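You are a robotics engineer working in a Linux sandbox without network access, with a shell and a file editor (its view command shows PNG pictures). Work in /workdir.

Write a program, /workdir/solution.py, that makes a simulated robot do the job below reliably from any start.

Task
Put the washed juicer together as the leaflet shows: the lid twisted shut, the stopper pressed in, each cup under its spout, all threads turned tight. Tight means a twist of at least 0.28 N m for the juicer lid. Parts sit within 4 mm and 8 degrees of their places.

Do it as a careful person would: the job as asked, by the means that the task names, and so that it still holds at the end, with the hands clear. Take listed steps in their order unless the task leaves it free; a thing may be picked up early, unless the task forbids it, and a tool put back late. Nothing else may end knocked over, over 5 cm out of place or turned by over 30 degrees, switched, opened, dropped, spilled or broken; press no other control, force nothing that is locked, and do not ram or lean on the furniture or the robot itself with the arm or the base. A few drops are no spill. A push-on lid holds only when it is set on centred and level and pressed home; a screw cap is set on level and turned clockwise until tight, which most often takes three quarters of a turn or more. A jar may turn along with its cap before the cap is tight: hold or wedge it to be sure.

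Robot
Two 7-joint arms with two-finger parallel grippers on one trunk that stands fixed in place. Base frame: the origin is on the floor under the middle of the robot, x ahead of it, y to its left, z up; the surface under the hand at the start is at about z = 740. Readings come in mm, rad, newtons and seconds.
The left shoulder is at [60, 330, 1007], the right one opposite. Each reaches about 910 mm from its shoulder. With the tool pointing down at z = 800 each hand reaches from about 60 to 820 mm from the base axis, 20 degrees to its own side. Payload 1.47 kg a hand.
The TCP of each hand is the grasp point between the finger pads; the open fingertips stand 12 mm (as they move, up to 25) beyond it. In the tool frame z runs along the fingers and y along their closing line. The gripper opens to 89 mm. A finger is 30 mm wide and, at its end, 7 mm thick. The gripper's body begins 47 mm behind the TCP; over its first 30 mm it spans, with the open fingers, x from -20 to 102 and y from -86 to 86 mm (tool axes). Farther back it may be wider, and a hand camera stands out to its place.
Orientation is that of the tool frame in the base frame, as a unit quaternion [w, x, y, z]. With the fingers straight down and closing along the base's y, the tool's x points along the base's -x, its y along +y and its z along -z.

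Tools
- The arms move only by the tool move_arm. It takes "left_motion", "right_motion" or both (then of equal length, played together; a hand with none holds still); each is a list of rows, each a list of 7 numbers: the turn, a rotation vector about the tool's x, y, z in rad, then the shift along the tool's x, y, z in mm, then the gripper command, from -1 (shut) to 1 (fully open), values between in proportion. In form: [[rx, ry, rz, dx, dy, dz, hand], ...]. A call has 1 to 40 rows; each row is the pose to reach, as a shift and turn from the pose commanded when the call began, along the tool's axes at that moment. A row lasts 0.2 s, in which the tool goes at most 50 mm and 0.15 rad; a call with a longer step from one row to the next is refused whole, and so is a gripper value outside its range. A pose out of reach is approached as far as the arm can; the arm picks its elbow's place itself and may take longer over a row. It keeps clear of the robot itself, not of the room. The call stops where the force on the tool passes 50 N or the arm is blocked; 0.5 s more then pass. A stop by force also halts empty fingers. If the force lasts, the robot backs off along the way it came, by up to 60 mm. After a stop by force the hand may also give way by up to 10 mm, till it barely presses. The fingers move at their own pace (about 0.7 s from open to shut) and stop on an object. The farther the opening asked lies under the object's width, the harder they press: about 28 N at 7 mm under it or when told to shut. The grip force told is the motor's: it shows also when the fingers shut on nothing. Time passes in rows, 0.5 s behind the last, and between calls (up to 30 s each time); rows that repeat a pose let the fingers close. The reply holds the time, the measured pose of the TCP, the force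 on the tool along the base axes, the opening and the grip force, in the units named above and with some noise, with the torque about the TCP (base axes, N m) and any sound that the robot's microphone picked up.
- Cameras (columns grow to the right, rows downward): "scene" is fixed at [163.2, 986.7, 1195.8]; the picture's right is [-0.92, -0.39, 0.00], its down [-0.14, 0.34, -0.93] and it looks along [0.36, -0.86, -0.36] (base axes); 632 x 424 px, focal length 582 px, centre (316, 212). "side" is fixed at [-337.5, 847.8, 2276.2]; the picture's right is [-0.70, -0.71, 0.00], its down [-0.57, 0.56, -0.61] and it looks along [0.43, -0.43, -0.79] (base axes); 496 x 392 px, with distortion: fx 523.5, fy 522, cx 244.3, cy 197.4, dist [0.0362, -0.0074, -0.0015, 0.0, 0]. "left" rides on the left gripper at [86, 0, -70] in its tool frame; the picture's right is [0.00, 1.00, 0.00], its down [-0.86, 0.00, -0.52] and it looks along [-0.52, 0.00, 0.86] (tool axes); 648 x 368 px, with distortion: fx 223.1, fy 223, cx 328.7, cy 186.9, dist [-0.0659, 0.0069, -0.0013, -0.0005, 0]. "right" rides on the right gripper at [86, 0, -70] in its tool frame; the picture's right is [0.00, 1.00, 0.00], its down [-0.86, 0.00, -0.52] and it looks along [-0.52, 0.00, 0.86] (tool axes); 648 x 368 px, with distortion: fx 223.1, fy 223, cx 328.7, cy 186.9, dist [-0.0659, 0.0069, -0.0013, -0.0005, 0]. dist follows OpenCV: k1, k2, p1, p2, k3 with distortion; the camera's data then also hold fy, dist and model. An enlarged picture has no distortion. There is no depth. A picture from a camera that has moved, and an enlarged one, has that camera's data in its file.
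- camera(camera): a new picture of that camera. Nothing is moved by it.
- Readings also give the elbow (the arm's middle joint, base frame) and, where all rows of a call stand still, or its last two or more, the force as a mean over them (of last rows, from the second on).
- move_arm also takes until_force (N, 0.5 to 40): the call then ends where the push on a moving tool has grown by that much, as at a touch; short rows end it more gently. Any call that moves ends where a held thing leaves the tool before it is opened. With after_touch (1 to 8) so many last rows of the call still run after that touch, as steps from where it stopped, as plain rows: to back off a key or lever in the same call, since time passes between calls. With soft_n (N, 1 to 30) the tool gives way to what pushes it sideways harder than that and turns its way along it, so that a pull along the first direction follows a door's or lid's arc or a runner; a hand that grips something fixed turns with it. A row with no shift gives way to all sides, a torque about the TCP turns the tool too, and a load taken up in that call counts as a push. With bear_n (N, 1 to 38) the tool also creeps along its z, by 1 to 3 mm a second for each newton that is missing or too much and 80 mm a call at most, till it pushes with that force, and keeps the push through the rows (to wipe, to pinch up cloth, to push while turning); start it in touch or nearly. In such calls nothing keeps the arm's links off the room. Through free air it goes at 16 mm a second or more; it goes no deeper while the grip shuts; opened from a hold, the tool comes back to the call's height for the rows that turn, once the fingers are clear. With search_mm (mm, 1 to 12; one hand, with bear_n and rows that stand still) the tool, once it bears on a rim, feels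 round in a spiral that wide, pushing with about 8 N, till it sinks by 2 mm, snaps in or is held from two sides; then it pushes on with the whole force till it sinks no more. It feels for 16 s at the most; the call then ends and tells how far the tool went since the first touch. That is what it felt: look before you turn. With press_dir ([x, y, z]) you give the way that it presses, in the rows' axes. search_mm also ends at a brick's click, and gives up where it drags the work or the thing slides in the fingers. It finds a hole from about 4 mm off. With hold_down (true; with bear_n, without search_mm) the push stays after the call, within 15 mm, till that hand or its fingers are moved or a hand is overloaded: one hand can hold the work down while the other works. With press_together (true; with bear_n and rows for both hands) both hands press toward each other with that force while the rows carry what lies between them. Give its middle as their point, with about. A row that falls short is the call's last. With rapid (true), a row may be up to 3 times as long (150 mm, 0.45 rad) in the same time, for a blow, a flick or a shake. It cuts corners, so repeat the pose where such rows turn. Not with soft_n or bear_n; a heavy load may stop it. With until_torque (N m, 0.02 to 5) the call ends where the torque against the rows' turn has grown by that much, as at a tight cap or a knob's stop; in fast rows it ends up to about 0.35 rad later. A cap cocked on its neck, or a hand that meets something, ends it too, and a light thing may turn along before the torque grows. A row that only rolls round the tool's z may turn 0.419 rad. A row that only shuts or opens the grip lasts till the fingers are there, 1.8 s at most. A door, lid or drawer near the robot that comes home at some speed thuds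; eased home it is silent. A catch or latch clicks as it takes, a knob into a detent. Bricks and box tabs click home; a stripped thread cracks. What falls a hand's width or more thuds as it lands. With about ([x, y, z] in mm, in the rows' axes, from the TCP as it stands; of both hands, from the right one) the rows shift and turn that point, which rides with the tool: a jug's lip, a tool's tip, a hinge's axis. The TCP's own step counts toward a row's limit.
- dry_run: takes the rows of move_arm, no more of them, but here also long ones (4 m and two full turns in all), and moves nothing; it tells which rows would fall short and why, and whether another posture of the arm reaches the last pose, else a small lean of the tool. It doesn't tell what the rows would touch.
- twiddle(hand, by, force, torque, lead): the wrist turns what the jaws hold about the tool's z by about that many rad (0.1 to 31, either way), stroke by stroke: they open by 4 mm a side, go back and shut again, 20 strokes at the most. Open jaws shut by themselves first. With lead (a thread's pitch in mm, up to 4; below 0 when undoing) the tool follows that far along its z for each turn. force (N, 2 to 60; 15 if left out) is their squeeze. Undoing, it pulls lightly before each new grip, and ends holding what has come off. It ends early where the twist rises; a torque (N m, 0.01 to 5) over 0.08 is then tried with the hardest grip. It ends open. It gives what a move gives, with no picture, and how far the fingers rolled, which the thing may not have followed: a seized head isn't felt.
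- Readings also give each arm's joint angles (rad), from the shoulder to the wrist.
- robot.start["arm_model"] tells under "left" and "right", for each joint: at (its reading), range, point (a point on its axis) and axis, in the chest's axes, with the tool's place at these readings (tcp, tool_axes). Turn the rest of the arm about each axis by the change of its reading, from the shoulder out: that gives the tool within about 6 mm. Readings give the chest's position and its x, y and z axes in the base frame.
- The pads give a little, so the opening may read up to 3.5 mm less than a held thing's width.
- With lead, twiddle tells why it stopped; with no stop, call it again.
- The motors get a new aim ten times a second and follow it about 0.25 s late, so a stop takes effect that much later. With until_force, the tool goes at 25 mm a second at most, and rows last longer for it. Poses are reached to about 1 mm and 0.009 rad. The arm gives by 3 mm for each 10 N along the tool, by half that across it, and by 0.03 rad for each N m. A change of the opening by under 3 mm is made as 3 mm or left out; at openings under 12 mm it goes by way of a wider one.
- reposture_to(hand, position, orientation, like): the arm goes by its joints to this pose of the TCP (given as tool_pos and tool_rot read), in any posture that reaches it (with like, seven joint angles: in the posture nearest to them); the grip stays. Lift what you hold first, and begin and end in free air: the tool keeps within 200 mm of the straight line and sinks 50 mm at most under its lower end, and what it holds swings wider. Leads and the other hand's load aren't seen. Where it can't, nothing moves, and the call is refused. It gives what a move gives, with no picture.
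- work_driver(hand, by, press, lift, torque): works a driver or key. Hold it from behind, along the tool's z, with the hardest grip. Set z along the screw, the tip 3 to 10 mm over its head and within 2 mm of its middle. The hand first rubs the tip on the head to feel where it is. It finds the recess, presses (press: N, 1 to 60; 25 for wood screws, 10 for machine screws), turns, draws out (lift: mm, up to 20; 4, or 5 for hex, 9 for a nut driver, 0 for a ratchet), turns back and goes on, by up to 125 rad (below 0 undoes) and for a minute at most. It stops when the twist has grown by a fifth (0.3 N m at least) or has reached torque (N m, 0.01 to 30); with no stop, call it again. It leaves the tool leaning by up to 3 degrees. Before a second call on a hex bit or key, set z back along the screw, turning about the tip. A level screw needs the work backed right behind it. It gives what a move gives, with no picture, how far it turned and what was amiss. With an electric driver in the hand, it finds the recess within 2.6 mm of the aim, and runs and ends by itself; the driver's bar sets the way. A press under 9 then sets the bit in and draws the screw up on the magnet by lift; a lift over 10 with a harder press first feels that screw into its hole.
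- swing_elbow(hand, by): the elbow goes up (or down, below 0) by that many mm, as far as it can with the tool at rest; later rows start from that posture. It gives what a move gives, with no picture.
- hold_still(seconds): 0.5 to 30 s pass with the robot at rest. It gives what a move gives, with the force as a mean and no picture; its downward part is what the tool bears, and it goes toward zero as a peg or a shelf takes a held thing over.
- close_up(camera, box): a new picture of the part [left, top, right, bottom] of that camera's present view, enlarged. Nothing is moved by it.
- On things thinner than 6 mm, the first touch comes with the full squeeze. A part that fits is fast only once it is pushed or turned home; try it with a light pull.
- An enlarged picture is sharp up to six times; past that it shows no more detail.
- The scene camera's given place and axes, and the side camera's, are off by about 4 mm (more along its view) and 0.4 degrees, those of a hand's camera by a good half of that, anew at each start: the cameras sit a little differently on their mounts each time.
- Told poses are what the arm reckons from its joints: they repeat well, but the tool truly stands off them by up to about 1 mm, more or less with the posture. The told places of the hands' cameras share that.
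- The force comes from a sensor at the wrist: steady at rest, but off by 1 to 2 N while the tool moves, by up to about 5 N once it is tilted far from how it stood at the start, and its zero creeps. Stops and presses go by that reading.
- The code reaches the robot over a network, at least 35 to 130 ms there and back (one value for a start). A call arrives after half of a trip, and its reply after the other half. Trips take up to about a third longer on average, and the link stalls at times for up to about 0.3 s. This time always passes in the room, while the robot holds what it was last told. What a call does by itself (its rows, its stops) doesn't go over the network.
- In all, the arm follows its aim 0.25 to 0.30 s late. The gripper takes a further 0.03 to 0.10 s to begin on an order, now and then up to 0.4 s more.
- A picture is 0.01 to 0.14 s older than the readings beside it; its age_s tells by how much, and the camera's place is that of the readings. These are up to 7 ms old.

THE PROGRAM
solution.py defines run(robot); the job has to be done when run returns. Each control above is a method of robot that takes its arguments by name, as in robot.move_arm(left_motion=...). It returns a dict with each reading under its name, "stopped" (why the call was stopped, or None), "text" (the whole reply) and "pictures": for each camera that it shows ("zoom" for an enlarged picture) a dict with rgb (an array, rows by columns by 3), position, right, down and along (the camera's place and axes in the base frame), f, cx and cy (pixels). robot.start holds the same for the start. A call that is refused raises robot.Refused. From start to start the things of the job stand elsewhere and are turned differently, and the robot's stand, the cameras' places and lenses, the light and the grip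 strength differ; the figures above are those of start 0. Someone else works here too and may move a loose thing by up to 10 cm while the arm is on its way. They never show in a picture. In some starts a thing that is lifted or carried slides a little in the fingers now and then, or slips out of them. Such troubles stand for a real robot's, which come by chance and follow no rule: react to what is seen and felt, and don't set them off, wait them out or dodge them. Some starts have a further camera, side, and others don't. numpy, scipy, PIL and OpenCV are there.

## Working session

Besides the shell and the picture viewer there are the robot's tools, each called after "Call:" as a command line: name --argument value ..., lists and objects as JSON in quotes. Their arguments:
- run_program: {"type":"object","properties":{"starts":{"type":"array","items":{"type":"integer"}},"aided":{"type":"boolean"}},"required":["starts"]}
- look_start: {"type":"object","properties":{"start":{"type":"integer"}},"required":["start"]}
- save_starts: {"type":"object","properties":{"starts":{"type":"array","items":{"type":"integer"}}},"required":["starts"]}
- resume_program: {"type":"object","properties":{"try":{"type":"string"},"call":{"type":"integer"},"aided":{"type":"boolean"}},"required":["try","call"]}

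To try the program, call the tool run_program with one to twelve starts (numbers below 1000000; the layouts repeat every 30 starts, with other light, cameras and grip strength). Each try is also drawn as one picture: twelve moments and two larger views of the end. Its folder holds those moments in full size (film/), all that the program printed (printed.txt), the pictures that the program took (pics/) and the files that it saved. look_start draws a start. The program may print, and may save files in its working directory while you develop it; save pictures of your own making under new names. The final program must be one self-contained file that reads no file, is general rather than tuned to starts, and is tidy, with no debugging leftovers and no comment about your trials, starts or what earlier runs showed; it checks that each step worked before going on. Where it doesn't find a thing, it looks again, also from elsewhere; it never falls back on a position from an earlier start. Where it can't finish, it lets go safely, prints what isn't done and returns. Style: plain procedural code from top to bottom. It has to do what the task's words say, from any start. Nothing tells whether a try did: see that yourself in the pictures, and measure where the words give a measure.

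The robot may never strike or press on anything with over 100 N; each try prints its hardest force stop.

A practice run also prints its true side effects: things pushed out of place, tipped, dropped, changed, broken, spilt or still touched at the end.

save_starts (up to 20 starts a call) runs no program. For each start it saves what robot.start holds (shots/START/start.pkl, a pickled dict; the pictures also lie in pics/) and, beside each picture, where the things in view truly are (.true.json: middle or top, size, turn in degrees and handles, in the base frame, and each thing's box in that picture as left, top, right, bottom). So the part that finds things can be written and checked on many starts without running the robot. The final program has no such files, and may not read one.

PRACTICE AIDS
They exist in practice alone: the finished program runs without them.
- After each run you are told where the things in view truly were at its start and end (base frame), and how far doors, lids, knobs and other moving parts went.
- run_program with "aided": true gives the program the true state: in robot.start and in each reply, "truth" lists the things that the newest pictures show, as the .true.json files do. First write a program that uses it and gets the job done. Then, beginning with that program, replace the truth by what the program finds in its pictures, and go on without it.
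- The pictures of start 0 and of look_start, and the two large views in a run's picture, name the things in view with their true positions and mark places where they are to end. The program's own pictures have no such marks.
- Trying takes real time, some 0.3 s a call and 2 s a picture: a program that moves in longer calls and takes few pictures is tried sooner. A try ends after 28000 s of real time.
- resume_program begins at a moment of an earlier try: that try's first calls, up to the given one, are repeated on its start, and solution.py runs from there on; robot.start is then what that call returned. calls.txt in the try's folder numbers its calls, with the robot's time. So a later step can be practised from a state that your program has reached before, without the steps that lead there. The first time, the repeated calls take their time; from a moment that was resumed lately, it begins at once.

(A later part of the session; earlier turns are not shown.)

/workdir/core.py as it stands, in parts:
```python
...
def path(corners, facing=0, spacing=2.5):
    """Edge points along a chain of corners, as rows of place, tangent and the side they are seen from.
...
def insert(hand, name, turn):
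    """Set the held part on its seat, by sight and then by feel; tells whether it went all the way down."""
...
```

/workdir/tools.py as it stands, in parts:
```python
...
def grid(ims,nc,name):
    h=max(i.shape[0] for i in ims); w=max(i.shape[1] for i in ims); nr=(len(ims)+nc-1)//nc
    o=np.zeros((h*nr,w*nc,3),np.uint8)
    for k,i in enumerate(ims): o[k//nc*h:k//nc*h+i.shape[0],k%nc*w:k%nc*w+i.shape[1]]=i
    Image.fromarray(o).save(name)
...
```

Call:
run_program --starts '[260,261,262,263,264,265,266,267,268,269,270,271]'

```text
start 260: the program ran to its end; ended at 982 s after 695 calls; force stops 0; side effects: none; picture: runs/054_start260/film.png
truly, at the start (base frame, mm): juicer motor middle [599.0, 126.0, 825.0], turned -90.0 degrees; black pulp cup middle [438.0, 333.0, 794.0], turned -90.0 degrees; white juice cup middle [433.0, -297.0, 794.0], turned -95.0 degrees; juicing bowl middle [650.0, 425.0, 777.0], turned -90.0 degrees; orange shaft seal middle [570.0, -114.0, 748.0], turned -95.0 degrees; white wiper cage middle [669.0, -151.0, 776.0], turned -95.0 degrees; juicer strainer middle [659.0, -298.0, 782.0], turned -95.0 degrees; brown auger middle [536.0, 355.0, 784.0], turned -90.0 degrees; black hopper middle [467.0, -130.0, 765.0], turned -95.0 degrees; red pusher middle [536.0, -307.0, 790.0], turned -95.0 degrees; orange pulp gate middle [516.0, -232.0, 762.0], turned -95.0 degrees; juicer lid middle [468.0, 488.0, 798.0], turned -90.0 degrees; orange juice stopper middle [554.0, -178.0, 757.0], turned -95.0 degrees; green tray middle [563.0, -214.0, 748.0], turned -95.0 degrees
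truly, at the end (base frame, mm): juicer motor middle [600.0, 126.0, 825.0], turned -90.0 degrees; black pulp cup middle [601.0, 229.0, 800.0], turned -150.0 degrees; white juice cup middle [600.0, 22.0, 800.0], turned -32.0 degrees; juicing bowl middle [601.0, 126.0, 898.0], turned -92.0 degrees; orange shaft seal middle [600.0, 126.0, 881.0], turned -99.0 degrees; white wiper cage middle [601.0, 127.0, 909.0], turned -91.0 degrees; juicer strainer middle [602.0, 128.0, 915.0], turned -22.0 degrees; brown auger middle [600.0, 126.0, 927.0], turned -88.0 degrees; black hopper middle [600.0, 127.0, 1034.0], turned -50.0 degrees; red pusher middle [601.0, 128.0, 1024.0], turned -24.0 degrees; orange pulp gate middle [603.0, 225.0, 907.0], turned -92.0 degrees; juicer lid middle [601.0, 126.0, 975.0], turned 73.0 degrees; orange juice stopper middle [598.0, 28.0, 905.0], turned -82.0 degrees; tea towel middle [150.0, -575.0, 999.0], its own corners [[365.0, -569.0, 847.0], [-53.0, -563.0, 833.0], [-62.0, -582.0, 852.0], [345.0, -591.0, 835.0]], 6% lying open
seal: the seal is not where it was
The juicer is put together.

start 261: the program ran to its end; ended at 936 s after 660 calls; force stops 0; side effects: none; picture: runs/054_start261/film.png
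truly, at the start (base frame, mm): juicer motor middle [602.0, 109.0, 825.0], turned -89.0 degrees; black pulp cup middle [444.0, 330.0, 794.0], turned -91.0 degrees; white juice cup middle [439.0, -304.0, 794.0], turned -91.0 degrees; juicing bowl middle [657.0, 419.0, 777.0], turned -91.0 degrees; orange shaft seal middle [561.0, -110.0, 748.0], turned -91.0 degrees; white wiper cage middle [663.0, -138.0, 776.0], turned -91.0 degrees; juicer strainer middle [664.0, -286.0, 782.0], turned -91.0 degrees; brown auger middle [542.0, 351.0, 784.0], turned -91.0 degrees; black hopper middle [460.0, -134.0, 765.0], turned -91.0 degrees; red pusher middle [543.0, -305.0, 790.0], turned -91.0 degrees; orange pulp gate middle [517.0, -232.0, 762.0], turned -91.0 degrees; juicer lid middle [476.0, 485.0, 798.0], turned -91.0 degrees; orange juice stopper middle [550.0, -175.0, 757.0], turned -91.0 degrees; green tray middle [562.0, -210.0, 748.0], turned -91.0 degrees
truly, at the end (base frame, mm): juicer motor middle [602.0, 110.0, 825.0], turned -89.0 degrees; black pulp cup middle [599.0, 214.0, 800.0], turned -149.0 degrees; white juice cup middle [605.0, 6.0, 800.0], turned -29.0 degrees; juicing bowl middle [602.0, 109.0, 898.0], turned -90.0 degrees; orange shaft seal middle [602.0, 109.0, 881.0], turned -87.0 degrees; white wiper cage middle [602.0, 109.0, 909.0], turned -90.0 degrees; juicer strainer middle [601.0, 108.0, 915.0], turned -91.0 degrees; brown auger middle [603.0, 110.0, 927.0], turned -89.0 degrees; black hopper middle [602.0, 110.0, 1034.0], turned -45.0 degrees; red pusher middle [603.0, 110.0, 1024.0], turned 0.0 degrees; orange pulp gate middle [603.0, 208.0, 907.0], turned -90.0 degrees; juicer lid middle [602.0, 109.0, 975.0], turned 54.0 degrees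; orange juice stopper middle [602.0, 11.0, 905.0], turned -74.0 degrees; tea towel middle [150.0, -575.0, 999.0], its own corners [[366.0, -569.0, 847.0], [-53.0, -563.0, 833.0], [-62.0, -582.0, 852.0], [345.0, -591.0, 835.0]], 6% lying open
The juicer is put together.

start 262: the program ran to its end; ended at 1098 s after 756 calls; force stops 0; side effects: none; picture: runs/054_start262/film.png
truly, at the start (base frame, mm): juicer motor middle [492.0, 162.0, 825.0], turned -86.0 degrees; black pulp cup middle [338.0, 383.0, 794.0], turned -90.0 degrees; white juice cup middle [336.0, -250.0, 794.0], turned -90.0 degrees; juicing bowl middle [550.0, 475.0, 777.0], turned -90.0 degrees; orange shaft seal middle [456.0, -55.0, 748.0], turned -90.0 degrees; white wiper cage middle [558.0, -82.0, 776.0], turned -90.0 degrees; juicer strainer middle [561.0, -230.0, 782.0], turned -90.0 degrees; brown auger middle [436.0, 405.0, 784.0], turned -90.0 degrees; black hopper middle [355.0, -80.0, 765.0], turned -90.0 degrees; red pusher middle [440.0, -250.0, 790.0], turned -90.0 degrees; orange pulp gate middle [413.0, -177.0, 762.0], turned -90.0 degrees; juicer lid middle [368.0, 538.0, 798.0], turned -90.0 degrees; orange juice stopper middle [446.0, -120.0, 757.0], turned -90.0 degrees; green tray middle [458.0, -155.0, 748.0], turned -90.0 degrees; blue tray middle [458.0, 475.0, 746.0], turned -90.0 degrees
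truly, at the end (base frame, mm): juicer motor middle [492.0, 162.0, 825.0], turned -86.0 degrees; black pulp cup middle [484.0, 265.0, 800.0], turned 103.0 degrees; white juice cup middle [501.0, 58.0, 800.0], turned 64.0 degrees; juicing bowl middle [493.0, 161.0, 898.0], turned -85.0 degrees; orange shaft seal middle [493.0, 161.0, 881.0], turned -44.0 degrees; white wiper cage middle [493.0, 161.0, 909.0], turned -86.0 degrees; juicer strainer middle [493.0, 161.0, 915.0], turned -103.0 degrees; brown auger middle [493.0, 162.0, 927.0], turned -85.0 degrees; black hopper middle [494.0, 161.0, 1034.0], turned -98.0 degrees; red pusher middle [495.0, 160.0, 1024.0], turned -99.0 degrees; orange pulp gate middle [485.0, 260.0, 907.0], turned -86.0 degrees; juicer lid middle [493.0, 161.0, 975.0], turned 46.0 degrees; orange juice stopper middle [502.0, 64.0, 905.0], turned -87.0 degrees; tea towel middle [50.0, -525.0, 999.0], its own corners [[266.0, -519.0, 847.0], [-153.0, -513.0, 833.0], [-162.0, -532.0, 852.0], [245.0, -541.0, 835.0]], 6% lying open; blue tray middle [458.0, 475.0, 746.0], turned -90.0 degrees
strainer: the strainer is not where it was
auger: the auger slipped out of the fingers
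The juicer is put together.

start 263: the program ran to its end; ended at 499 s after 241 calls; force stops 0; side effects: juicer pulp cup on the floor; picture: runs/054_start263/film.png
truly, at the start (base frame, mm): juicer motor middle [592.0, 52.0, 825.0], turned -89.0 degrees; black pulp cup middle [441.0, 283.0, 794.0], turned -91.0 degrees; white juice cup middle [436.0, -350.0, 794.0], turned -90.0 degrees; juicing bowl middle [655.0, 370.0, 777.0], turned -91.0 degrees; orange shaft seal middle [556.0, -155.0, 748.0], turned -90.0 degrees; white wiper cage middle [658.0, -182.0, 776.0], turned -90.0 degrees; juicer strainer middle [661.0, -330.0, 782.0], turned -90.0 degrees; brown auger middle [540.0, 302.0, 784.0], turned -91.0 degrees; black hopper middle [455.0, -180.0, 765.0], turned -90.0 degrees; red pusher middle [540.0, -350.0, 790.0], turned -90.0 degrees; orange pulp gate middle [513.0, -277.0, 762.0], turned -90.0 degrees; juicer lid middle [475.0, 437.0, 798.0], turned -91.0 degrees; orange juice stopper middle [546.0, -220.0, 757.0], turned -90.0 degrees; green tray middle [558.0, -255.0, 748.0], turned -90.0 degrees
truly, at the end (base frame, mm): juicer motor middle [592.0, 52.0, 825.0], turned -89.0 degrees; black pulp cup middle [297.0, 431.0, 29.0], turned -82.0 degrees; white juice cup middle [436.0, -350.0, 794.0], turned -90.0 degrees; juicing bowl middle [655.0, 370.0, 777.0], turned -91.0 degrees; orange shaft seal middle [556.0, -155.0, 748.0], turned -90.0 degrees; white wiper cage middle [658.0, -182.0, 776.0], turned -90.0 degrees; juicer strainer middle [661.0, -330.0, 782.0], turned -90.0 degrees; brown auger middle [540.0, 302.0, 784.0], turned -91.0 degrees; black hopper middle [455.0, -180.0, 765.0], turned -90.0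 degrees; red pusher middle [540.0, -350.0, 790.0], turned -90.0 degrees; orange pulp gate middle [513.0, -277.0, 762.0], turned -90.0 degrees; juicer lid middle [475.0, 437.0, 798.0], turned -91.0 degrees; orange juice stopper middle [546.0, -220.0, 757.0], turned -90.0 degrees; tea towel middle [150.0, -625.0, 999.0], its own corners [[366.0, -619.0, 847.0], [-53.0, -613.0, 833.0], [-62.0, -632.0, 852.0], [345.0, -641.0, 835.0]], 6% lying open
black cup: the black cup slipped out of the fingers
black cup: not found
Not done: black cup, white cup, bowl, seal, stopper, gate, cage, strainer, auger, lid, hopper, pusher

start 264: the program ran to its end; ended at 955 s after 687 calls; force stops 0; side effects: none; picture: runs/054_start264/film.png
truly, at the start (base frame, mm): juicer motor middle [550.0, -33.0, 825.0], turned -92.0 degrees; black pulp cup middle [388.0, 183.0, 794.0], turned -90.0 degrees; white juice cup middle [386.0, -450.0, 794.0], turned -90.0 degrees; juicing bowl middle [600.0, 275.0, 777.0], turned -90.0 degrees; orange shaft seal middle [506.0, -255.0, 748.0], turned -90.0 degrees; white wiper cage middle [608.0, -282.0, 776.0], turned -90.0 degrees; juicer strainer middle [611.0, -430.0, 782.0], turned -90.0 degrees; brown auger middle [486.0, 205.0, 784.0], turned -90.0 degrees; black hopper middle [405.0, -280.0, 765.0], turned -90.0 degrees; red pusher middle [490.0, -450.0, 790.0], turned -90.0 degrees; orange pulp gate middle [463.0, -377.0, 762.0], turned -90.0 degrees; juicer lid middle [418.0, 338.0, 798.0], turned -90.0 degrees; orange juice stopper middle [496.0, -320.0, 757.0], turned -90.0 degrees; green tray middle [508.0, -355.0, 748.0], turned -90.0 degrees; blue tray middle [508.0, 275.0, 746.0], turned -90.0 degrees
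truly, at the end (base frame, mm): juicer motor middle [550.0, -33.0, 825.0], turned -92.0 degrees; black pulp cup middle [553.0, 71.0, 800.0], turned -138.0 degrees; white juice cup middle [548.0, -138.0, 800.0], turned -16.0 degrees; juicing bowl middle [550.0, -34.0, 898.0], turned -93.0 degrees; orange shaft seal middle [550.0, -34.0, 881.0], turned -67.0 degrees; white wiper cage middle [550.0, -34.0, 909.0], turned -104.0 degrees; juicer strainer middle [550.0, -34.0, 915.0], turned -46.0 degrees; brown auger middle [550.0, -32.0, 927.0], turned -92.0 degrees; black hopper middle [550.0, -33.0, 1034.0], turned -62.0 degrees; red pusher middle [550.0, -32.0, 1024.0], turned -47.0 degrees; orange pulp gate middle [556.0, 65.0, 907.0], turned -94.0 degrees; juicer lid middle [550.0, -34.0, 975.0], turned 68.0 degrees; orange juice stopper middle [544.0, -131.0, 905.0], turned -64.0 degrees; tea towel middle [100.0, -725.0, 999.0], its own corners [[316.0, -719.0, 847.0], [-103.0, -713.0, 833.0], [-112.0, -732.0, 852.0], [295.0, -741.0, 835.0]], 6% lying open
The juicer is put together.

start 265: the program ran to its end; ended at 964 s after 683 calls; force stops 0; side effects: none; picture: runs/054_start265/film.png
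truly, at the start (base frame, mm): juicer motor middle [590.0, 12.0, 825.0], turned -84.0 degrees; black pulp cup middle [438.0, 233.0, 794.0], turned -90.0 degrees; white juice cup middle [436.0, -400.0, 794.0], turned -90.0 degrees; juicing bowl middle [650.0, 325.0, 777.0], turned -90.0 degrees; orange shaft seal middle [556.0, -205.0, 748.0], turned -90.0 degrees; white wiper cage middle [658.0, -232.0, 776.0], turned -90.0 degrees; juicer strainer middle [661.0, -380.0, 782.0], turned -90.0 degrees; brown auger middle [536.0, 255.0, 784.0], turned -90.0 degrees; black hopper middle [455.0, -230.0, 765.0], turned -90.0 degrees; red pusher middle [540.0, -400.0, 790.0], turned -90.0 degrees; orange pulp gate middle [513.0, -327.0, 762.0], turned -90.0 degrees; juicer lid middle [468.0, 388.0, 798.0], turned -90.0 degrees; orange juice stopper middle [546.0, -270.0, 757.0], turned -90.0 degrees; blue tray middle [558.0, 325.0, 746.0], turned -90.0 degrees; green tray middle [558.0, -305.0, 748.0], turned -90.0 degrees
truly, at the end (base frame, mm): juicer motor middle [590.0, 12.0, 825.0], turned -84.0 degrees; black pulp cup middle [581.0, 116.0, 800.0], turned -128.0 degrees; white juice cup middle [600.0, -91.0, 800.0], turned -3.0 degrees; juicing bowl middle [591.0, 12.0, 898.0], turned -84.0 degrees; orange shaft seal middle [590.0, 11.0, 881.0], turned -53.0 degrees; white wiper cage middle [590.0, 13.0, 909.0], turned -84.0 degrees; juicer strainer middle [589.0, 13.0, 915.0], turned -39.0 degrees; brown auger middle [591.0, 12.0, 927.0], turned -83.0 degrees; black hopper middle [590.0, 12.0, 1034.0], turned -54.0 degrees; red pusher middle [589.0, 12.0, 1024.0], turned -9.0 degrees; orange pulp gate middle [580.0, 110.0, 907.0], turned -85.0 degrees;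 juicer lid middle [591.0, 12.0, 975.0], turned 63.0 degrees; orange juice stopper middle [601.0, -86.0, 905.0], turned -69.0 degrees; tea towel middle [150.0, -675.0, 999.0], its own corners [[366.0, -669.0, 847.0], [-53.0, -663.0, 833.0], [-62.0, -682.0, 852.0], [345.0, -691.0, 835.0]], 6% lying open
The juicer is put together.

start 266: the program ran to its end; ended at 923 s after 695 calls; force stops 0; side effects: none; picture: runs/054_start266/film.png
truly, at the start (base frame, mm): juicer motor middle [542.0, 104.0, 825.0], turned -81.0 degrees; black pulp cup middle [384.0, 329.0, 794.0], turned -91.0 degrees; white juice cup middle [386.0, -300.0, 794.0], turned -90.0 degrees; juicing bowl middle [597.0, 419.0, 777.0], turned -91.0 degrees; orange shaft seal middle [506.0, -105.0, 748.0], turned -90.0 degrees; white wiper cage middle [608.0, -132.0, 776.0], turned -90.0 degrees; juicer strainer middle [611.0, -280.0, 782.0], turned -90.0 degrees; brown auger middle [482.0, 350.0, 784.0], turned -91.0 degrees; black hopper middle [405.0, -130.0, 765.0], turned -90.0 degrees; red pusher middle [490.0, -300.0, 790.0], turned -90.0 degrees; orange pulp gate middle [463.0, -227.0, 762.0], turned -90.0 degrees; juicer lid middle [416.0, 483.0, 798.0], turned -91.0 degrees; orange juice stopper middle [496.0, -170.0, 757.0], turned -90.0 degrees; green tray middle [508.0, -205.0, 748.0], turned -90.0 degrees; blue tray middle [505.0, 420.0, 746.0], turned -91.0 degrees
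truly, at the end (base frame, mm): juicer motor middle [542.0, 104.0, 825.0], turned -81.0 degrees; black pulp cup middle [527.0, 206.0, 800.0], turned -142.0 degrees; white juice cup middle [559.0, 2.0, 800.0], turned -21.0 degrees; juicing bowl middle [543.0, 104.0, 898.0], turned -81.0 degrees; orange shaft seal middle [543.0, 104.0, 881.0], turned -51.0 degrees; white wiper cage middle [543.0, 103.0, 909.0], turned -82.0 degrees; juicer strainer middle [543.0, 104.0, 915.0], turned -81.0 degrees; brown auger middle [542.0, 103.0, 927.0], turned -82.0 degrees; black hopper middle [543.0, 104.0, 1034.0], turned -100.0 degrees; red pusher middle [542.0, 105.0, 1024.0], turned -96.0 degrees; orange pulp gate middle [527.0, 202.0, 907.0], turned -81.0 degrees; juicer lid middle [543.0, 104.0, 975.0], turned 48.0 degrees; orange juice stopper middle [559.0, 7.0, 905.0], turned -66.0 degrees; tea towel middle [100.0, -575.0, 999.0], its own corners [[316.0, -569.0, 847.0], [-103.0, -563.0, 833.0], [-112.0, -582.0, 852.0], [295.0, -591.0, 835.0]], 6% lying open
The juicer is put together.

start 267: the program ran to its end; ended at 916 s after 679 calls; force stops 0; side effects: none; picture: runs/054_start267/film.png
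truly, at the start (base frame, mm): juicer motor middle [656.0, 5.0, 825.0], turned -93.0 degrees; black pulp cup middle [488.0, 233.0, 794.0], turned -90.0 degrees; white juice cup middle [486.0, -400.0, 794.0], turned -90.0 degrees; juicing bowl middle [700.0, 325.0, 777.0], turned -90.0 degrees; orange shaft seal middle [606.0, -205.0, 748.0], turned -90.0 degrees; white wiper cage middle [708.0, -232.0, 776.0], turned -90.0 degrees; juicer strainer middle [711.0, -380.0, 782.0], turned -90.0 degrees; brown auger middle [586.0, 255.0, 784.0], turned -90.0 degrees; black hopper middle [505.0, -230.0, 765.0], turned -90.0 degrees; red pusher middle [590.0, -400.0, 790.0], turned -90.0 degrees; orange pulp gate middle [563.0, -327.0, 762.0], turned -90.0 degrees; juicer lid middle [518.0, 388.0, 798.0], turned -90.0 degrees; orange juice stopper middle [596.0, -270.0, 757.0], turned -90.0 degrees; green tray middle [608.0, -305.0, 748.0], turned -90.0 degrees
truly, at the end (base frame, mm): juicer motor middle [656.0, 5.0, 825.0], turned -93.0 degrees; black pulp cup middle [663.0, 108.0, 800.0], turned -138.0 degrees; white juice cup middle [651.0, -100.0, 800.0], turned -13.0 degrees; juicing bowl middle [657.0, 4.0, 898.0], turned -95.0 degrees; orange shaft seal middle [657.0, 4.0, 881.0], turned -85.0 degrees; white wiper cage middle [657.0, 5.0, 909.0], turned -94.0 degrees; juicer strainer middle [657.0, 5.0, 915.0], turned -19.0 degrees; brown auger middle [657.0, 4.0, 927.0], turned -93.0 degrees; black hopper middle [657.0, 5.0, 1034.0], turned -48.0 degrees; red pusher middle [656.0, 5.0, 1024.0], turned 12.0 degrees; orange pulp gate middle [665.0, 104.0, 907.0], turned -95.0 degrees; juicer lid middle [657.0, 4.0, 975.0], turned 96.0 degrees; orange juice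 stopper middle [649.0, -93.0, 905.0], turned -64.0 degrees; tea towel middle [200.0, -675.0, 999.0], its own corners [[416.0, -669.0, 847.0], [-3.0, -663.0, 833.0], [-12.0, -682.0, 852.0], [395.0, -691.0, 835.0]], 6% lying open
The juicer is put together.

start 268: the program ran to its end; ended at 895 s after 665 calls; force stops 0; side effects: none; picture: runs/054_start268/film.png
truly, at the start (base frame, mm): juicer motor middle [641.0, 169.0, 825.0], turned -84.0 degrees; black pulp cup middle [488.0, 383.0, 794.0], turned -90.0 degrees; white juice cup middle [486.0, -250.0, 794.0], turned -90.0 degrees; juicing bowl middle [700.0, 475.0, 777.0], turned -90.0 degrees; orange shaft seal middle [606.0, -55.0, 748.0], turned -90.0 degrees; white wiper cage middle [708.0, -82.0, 776.0], turned -90.0 degrees; juicer strainer middle [711.0, -230.0, 782.0], turned -90.0 degrees; brown auger middle [586.0, 405.0, 784.0], turned -90.0 degrees; black hopper middle [505.0, -80.0, 765.0], turned -90.0 degrees; red pusher middle [590.0, -250.0, 790.0], turned -90.0 degrees; orange pulp gate middle [563.0, -177.0, 762.0], turned -90.0 degrees; juicer lid middle [518.0, 538.0, 798.0], turned -90.0 degrees; orange juice stopper middle [596.0, -120.0, 757.0], turned -90.0 degrees; green tray middle [608.0, -155.0, 748.0], turned -90.0 degrees; tea towel middle [200.0, -525.0, 999.0], its own corners [[416.0, -519.0, 847.0], [-3.0, -513.0, 833.0], [-12.0, -532.0, 852.0], [395.0, -541.0, 835.0]], 6% lying open
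truly, at the end (base frame, mm): juicer motor middle [641.0, 169.0, 825.0], turned -84.0 degrees; black pulp cup middle [630.0, 272.0, 800.0], turned -145.0 degrees; white juice cup middle [651.0, 65.0, 800.0], turned 5.0 degrees; juicing bowl middle [641.0, 168.0, 898.0], turned -86.0 degrees; orange shaft seal middle [641.0, 168.0, 881.0], turned -72.0 degrees; white wiper cage middle [641.0, 169.0, 909.0], turned -87.0 degrees; juicer strainer middle [641.0, 169.0, 915.0], turned -11.0 degrees; brown auger middle [641.0, 169.0, 927.0], turned -92.0 degrees; black hopper middle [641.0, 168.0, 1034.0], turned -130.0 degrees; red pusher middle [641.0, 168.0, 1024.0], turned -85.0 degrees; orange pulp gate middle [635.0, 267.0, 907.0], turned -87.0 degrees; juicer lid middle [641.0, 168.0, 975.0], turned 60.0 degrees; orange juice stopper middle [648.0, 70.0, 905.0], turned -42.0 degrees; tea towel middle [200.0, -525.0, 999.0], its own corners [[416.0, -519.0, 847.0], [-3.0, -513.0, 833.0], [-12.0, -532.0, 852.0], [395.0, -541.0, 835.0]], 6% lying open
The juicer is put together.

start 269: the program ran to its end; ended at 940 s after 710 calls; force stops 0; side effects: none; picture: runs/054_start269/film.png
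truly, at the start (base frame, mm): juicer motor middle [542.0, 56.0, 825.0], turned -88.0 degrees; black pulp cup middle [378.0, 270.0, 794.0], turned -88.0 degrees; white juice cup middle [386.0, -350.0, 794.0], turned -90.0 degrees; juicing bowl middle [587.0, 370.0, 777.0], turned -88.0 degrees; orange shaft seal middle [506.0, -155.0, 748.0], turned -90.0 degrees; white wiper cage middle [608.0, -182.0, 776.0], turned -90.0 degrees; juicer strainer middle [611.0, -330.0, 782.0], turned -90.0 degrees; brown auger middle [475.0, 295.0, 784.0], turned -88.0 degrees; black hopper middle [405.0, -180.0, 765.0], turned -90.0 degrees; red pusher middle [490.0, -350.0, 790.0], turned -90.0 degrees; orange pulp gate middle [463.0, -277.0, 762.0], turned -90.0 degrees; juicer lid middle [402.0, 426.0, 798.0], turned -88.0 degrees; orange juice stopper middle [496.0, -220.0, 757.0], turned -90.0 degrees; green tray middle [508.0, -255.0, 748.0], turned -90.0 degrees; blue tray middle [495.0, 366.0, 746.0], turned -88.0 degrees
truly, at the end (base frame, mm): juicer motor middle [542.0, 56.0, 825.0], turned -88.0 degrees; black pulp cup middle [539.0, 160.0, 800.0], turned -131.0 degrees; white juice cup middle [547.0, -48.0, 800.0], turned -28.0 degrees; juicing bowl middle [542.0, 55.0, 898.0], turned -90.0 degrees; orange shaft seal middle [542.0, 55.0, 881.0], turned -63.0 degrees; white wiper cage middle [543.0, 54.0, 909.0], turned -90.0 degrees; juicer strainer middle [544.0, 54.0, 915.0], turned -58.0 degrees; brown auger middle [543.0, 56.0, 927.0], turned -88.0 degrees; black hopper middle [543.0, 55.0, 1034.0], turned -45.0 degrees; red pusher middle [543.0, 56.0, 1024.0], turned -69.0 degrees; orange pulp gate middle [542.0, 154.0, 907.0], turned -89.0 degrees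; juicer lid middle [542.0, 55.0, 975.0], turned 58.0 degrees; orange juice stopper middle [542.0, -43.0, 905.0], turned -73.0 degrees; tea towel middle [100.0, -625.0, 999.0], its own corners [[316.0, -619.0, 847.0], [-103.0, -613.0, 833.0], [-112.0, -632.0, 852.0], [295.0, -641.0, 835.0]], 6% lying open
hopper: the hopper is not where it was
The juicer is put together.

start 270: the program ran to its end; ended at 936 s after 667 calls; force stops 0; side effects: none; picture: runs/054_start270/film.png
truly, at the start (base frame, mm): juicer motor middle [506.0, 110.0, 825.0], turned -96.0 degrees; black pulp cup middle [330.0, 325.0, 794.0], turned -90.0 degrees; white juice cup middle [336.0, -300.0, 794.0], turned -90.0 degrees; juicing bowl middle [542.0, 417.0, 777.0], turned -90.0 degrees; orange shaft seal middle [456.0, -105.0, 748.0], turned -90.0 degrees; white wiper cage middle [558.0, -132.0, 776.0], turned -90.0 degrees; juicer strainer middle [561.0, -280.0, 782.0], turned -90.0 degrees; brown auger middle [428.0, 347.0, 784.0], turned -90.0 degrees; black hopper middle [355.0, -130.0, 765.0], turned -90.0 degrees; red pusher middle [440.0, -300.0, 790.0], turned -90.0 degrees; orange pulp gate middle [413.0, -227.0, 762.0], turned -90.0 degrees; juicer lid middle [360.0, 480.0, 798.0], turned -90.0 degrees; orange juice stopper middle [446.0, -170.0, 757.0], turned -90.0 degrees; green tray middle [458.0, -205.0, 748.0], turned -90.0 degrees
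truly, at the end (base frame, mm): juicer motor middle [506.0, 110.0, 825.0], turned -96.0 degrees; black pulp cup middle [518.0, 213.0, 800.0], turned -51.0 degrees; white juice cup middle [495.0, 5.0, 800.0], turned -126.0 degrees; juicing bowl middle [506.0, 110.0, 898.0], turned -95.0 degrees; orange shaft seal middle [506.0, 110.0, 881.0], turned -55.0 degrees; white wiper cage middle [507.0, 109.0, 909.0], turned -95.0 degrees; juicer strainer middle [507.0, 110.0, 915.0], turned -63.0 degrees; brown auger middle [506.0, 109.0, 927.0], turned -96.0 degrees; black hopper middle [506.0, 110.0, 1034.0], turned -97.0 degrees; red pusher middle [506.0, 111.0, 1024.0], turned 54.0 degrees; orange pulp gate middle [514.0, 208.0, 907.0], turned -94.0 degrees; juicer lid middle [506.0, 110.0, 975.0], turned 46.0 degrees; orange juice stopper middle [497.0, 12.0, 905.0], turned -75.0 degrees; tea towel middle [50.0, -575.0, 999.0], its own corners [[266.0, -569.0, 847.0], [-153.0, -563.0, 833.0], [-162.0, -582.0, 852.0], [245.0, -591.0, 835.0]], 6% lying open; blue tray middle [450.0, 417.0, 746.0], turned -90.0 degrees
The juicer is put together.

start 271: the program ran to its end; ended at 1068 s after 737 calls; force stops 0; side effects: none; picture: runs/054_start271/film.png
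truly, at the start (base frame, mm): juicer motor middle [652.0, 21.0, 825.0], turned -93.0 degrees; black pulp cup middle [488.0, 233.0, 794.0], turned -90.0 degrees; white juice cup middle [486.0, -400.0, 794.0], turned -90.0 degrees; juicing bowl middle [700.0, 325.0, 777.0], turned -90.0 degrees; orange shaft seal middle [606.0, -205.0, 748.0], turned -90.0 degrees; white wiper cage middle [708.0, -232.0, 776.0], turned -90.0 degrees; juicer strainer middle [711.0, -380.0, 782.0], turned -90.0 degrees; brown auger middle [586.0, 255.0, 784.0], turned -90.0 degrees; black hopper middle [505.0, -230.0, 765.0], turned -90.0 degrees; red pusher middle [590.0, -400.0, 790.0], turned -90.0 degrees; orange pulp gate middle [563.0, -327.0, 762.0], turned -90.0 degrees; juicer lid middle [518.0, 388.0, 798.0], turned -90.0 degrees; orange juice stopper middle [596.0, -270.0, 757.0], turned -90.0 degrees
truly, at the end (base frame, mm): juicer motor middle [652.0, 21.0, 825.0], turned -93.0 degrees; black pulp cup middle [657.0, 125.0, 800.0], turned -138.0 degrees; white juice cup middle [646.0, -83.0, 800.0], turned -18.0 degrees; juicing bowl middle [652.0, 20.0, 898.0], turned -94.0 degrees; orange shaft seal middle [652.0, 21.0, 881.0], turned -63.0 degrees; white wiper cage middle [651.0, 20.0, 909.0], turned -94.0 degrees; juicer strainer middle [651.0, 21.0, 915.0], turned -20.0 degrees; brown auger middle [652.0, 21.0, 927.0], turned -90.0 degrees; black hopper middle [652.0, 21.0, 1034.0], turned -48.0 degrees; red pusher middle [651.0, 22.0, 1024.0], turned -3.0 degrees; orange pulp gate middle [659.0, 119.0, 907.0], turned -95.0 degrees; juicer lid middle [652.0, 20.0, 975.0], turned 83.0 degrees; orange juice stopper middle [645.0, -77.0, 905.0], turned -62.0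 degrees; tea towel middle [200.0, -675.0, 999.0], its own corners [[416.0, -669.0, 847.0], [-3.0, -663.0, 833.0], [-12.0, -682.0, 852.0], [395.0, -691.0, 835.0]], 6% lying open
cage: the cage is not where it was
The juicer is put together.
```

View /workdir/runs/054_start263/film.png

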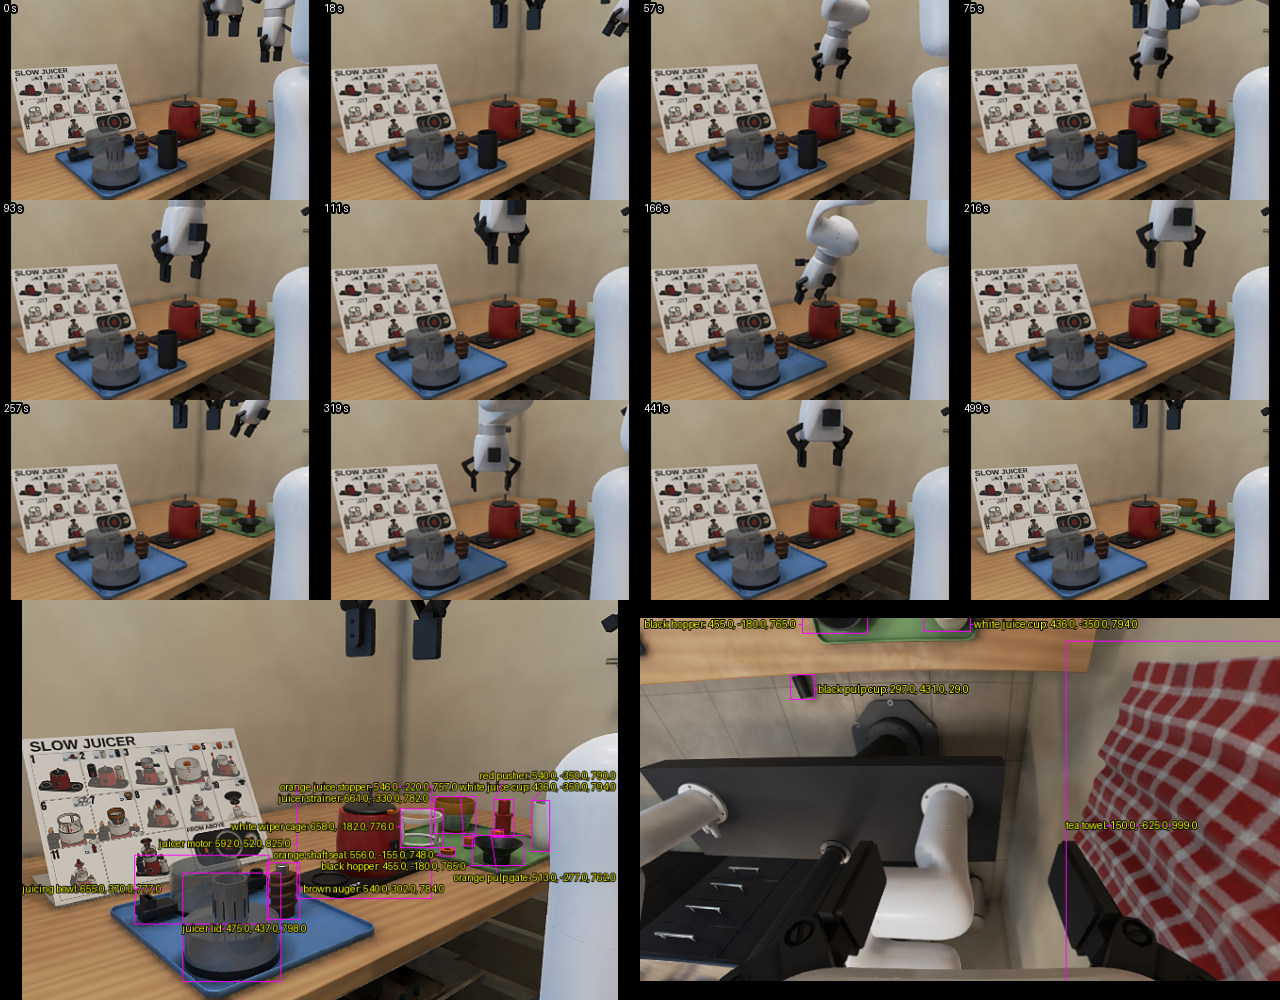

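```bash
cd /workdir && sed -n '60,100p' runs/054_start263/calls.txt | cut -c1-70 | paste - - | column -t | head -22; ls runs/054_start263/pics | head -60 | tr '\n' ' '
```

```text
000_left.json 000_left.png 000_right.json 000_right.png 000_scene.json 000_scene.png 000_side.json 000_side.png 008_zoom.json 008_zoom.png 012_zoom.json 012_zoom.png 017_zoom.json 017_zoom.png 021_zoom.json 021_zoom.png 030_zoom.json 030_zoom.png 034_zoom.json 034_zoom.png 037_zoom.json 037_zoom.png 041_zoom.json 041_zoom.png 044_zoom.json 044_zoom.png 055_zoom.json 055_zoom.png 059_zoom.json 059_zoom.png 062_zoom.json 062_zoom.png 066_zoom.json 066_zoom.png 069_zoom.json 069_zoom.png 079_zoom.json 079_zoom.png 082_zoom.json 082_zoom.png 100_zoom.json 100_zoom.png 104_zoom.json 104_zoom.png 110_zoom.json 110_zoom.png 113_zoom.json 113_zoom.png 120_zoom.json 120_zoom.png 127_zoom.json 127_zoom.png 136_zoom.json 136_zoom.png 143_zoom.json 143_zoom.png 151_zoom.json 151_zoom.png 155_zoom.json 155_zoom.png bash: column: command not found
```

```bash
cd /workdir && sed -n '79,101p' runs/054_start263/calls.txt | cut -c1-40 | paste - - - ; python - <<'EOF'
import cv2,numpy as np,sys
sys.path.insert(0,'/workdir')
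import tools
ims=[cv2.imread(f'/workdir/runs/054_start263/pics/{n}_zoom.png')[...,::-1].copy() for n in ('082','100')]
tools.grid(ims,2,'/workdir/m.png')
EOF
```

```text
79 110.5 s reposture_to	80 111.8 s reposture_to	81 113.0 s move_arm
82 113.8 s move_arm	83 115.3 s reposture_to	84 115.3 s close_up
85 117.3 s reposture_to	86 118.4 s reposture_to	87 118.4 s close_up
88 120.6 s reposture_to	89 121.8 s reposture_to	90 123.0 s reposture_to
91 124.1 s reposture_to	92 124.2 s close_up	93 125.4 s reposture_to
94 126.5 s reposture_to	95 126.5 s close_up	96 127.9 s reposture_to
97 129.3 s reposture_to	98 156.9 s reposture_to	99 158.4 s reposture_to
100 160.5 s reposture_to	101 160.5 s close_up	
```

View /workdir/m.png

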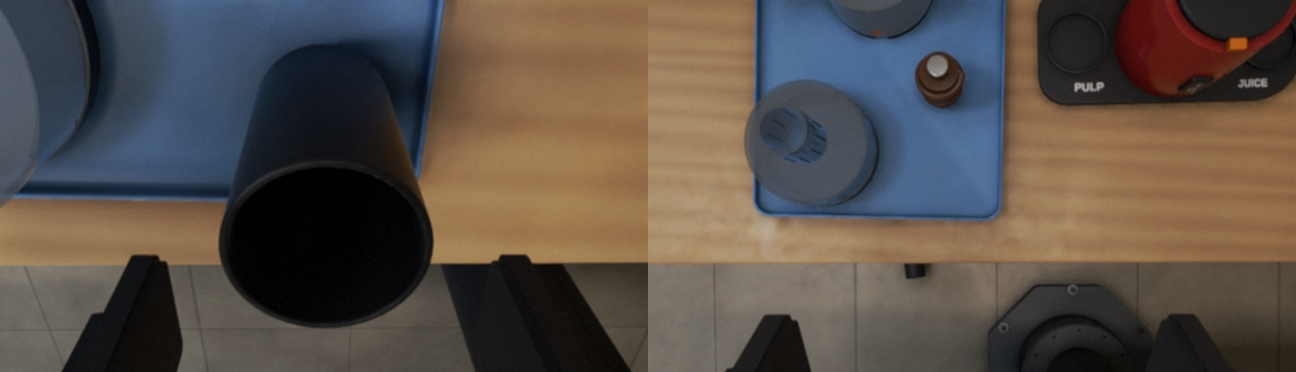

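```bash
cd /workdir && sed -n '60,80p' runs/054_start263/calls.txt | cut -c1-40 | paste - - - ; ls runs/054_start263 runs/054_start263/film
```

```text
60 86.8 s reposture_to	61 88.0 s reposture_to	62 89.2 s reposture_to
63 90.3 s reposture_to	64 93.3 s reposture_to	65 94.8 s reposture_to
66 94.8 s close_up	67 96.1 s move_arm	68 97.2 s reposture_to
69 97.2 s close_up	70 98.3 s move_arm	71 99.1 s move_arm
72 99.9 s move_arm	73 103.2 s move_arm	74 104.8 s move_arm
75 105.7 s move_arm	76 106.7 s move_arm	77 108.1 s reposture_to
78 109.4 s reposture_to	79 110.5 s reposture_to	80 111.8 s reposture_to
runs/054_start263:
calls.txt
film
film.png
pics
printed.txt
solution.py

runs/054_start263/film:
00_0s.png
01_18s.png
02_57s.png
03_75s.png
04_93s.png
05_111s.png
06_166s.png
07_216s.png
08_257s.png
09_319s.png
10_441s.png
11_499s.png
```

```bash
cd /workdir; cmp solution.py final_v7.py && echo same; wc -l solution.py; grep -n -i "open(\|truth\|pickle\|imwrite\|TODO\|debug" solution.py | head -20
```

```text
same
1746 solution.py
```

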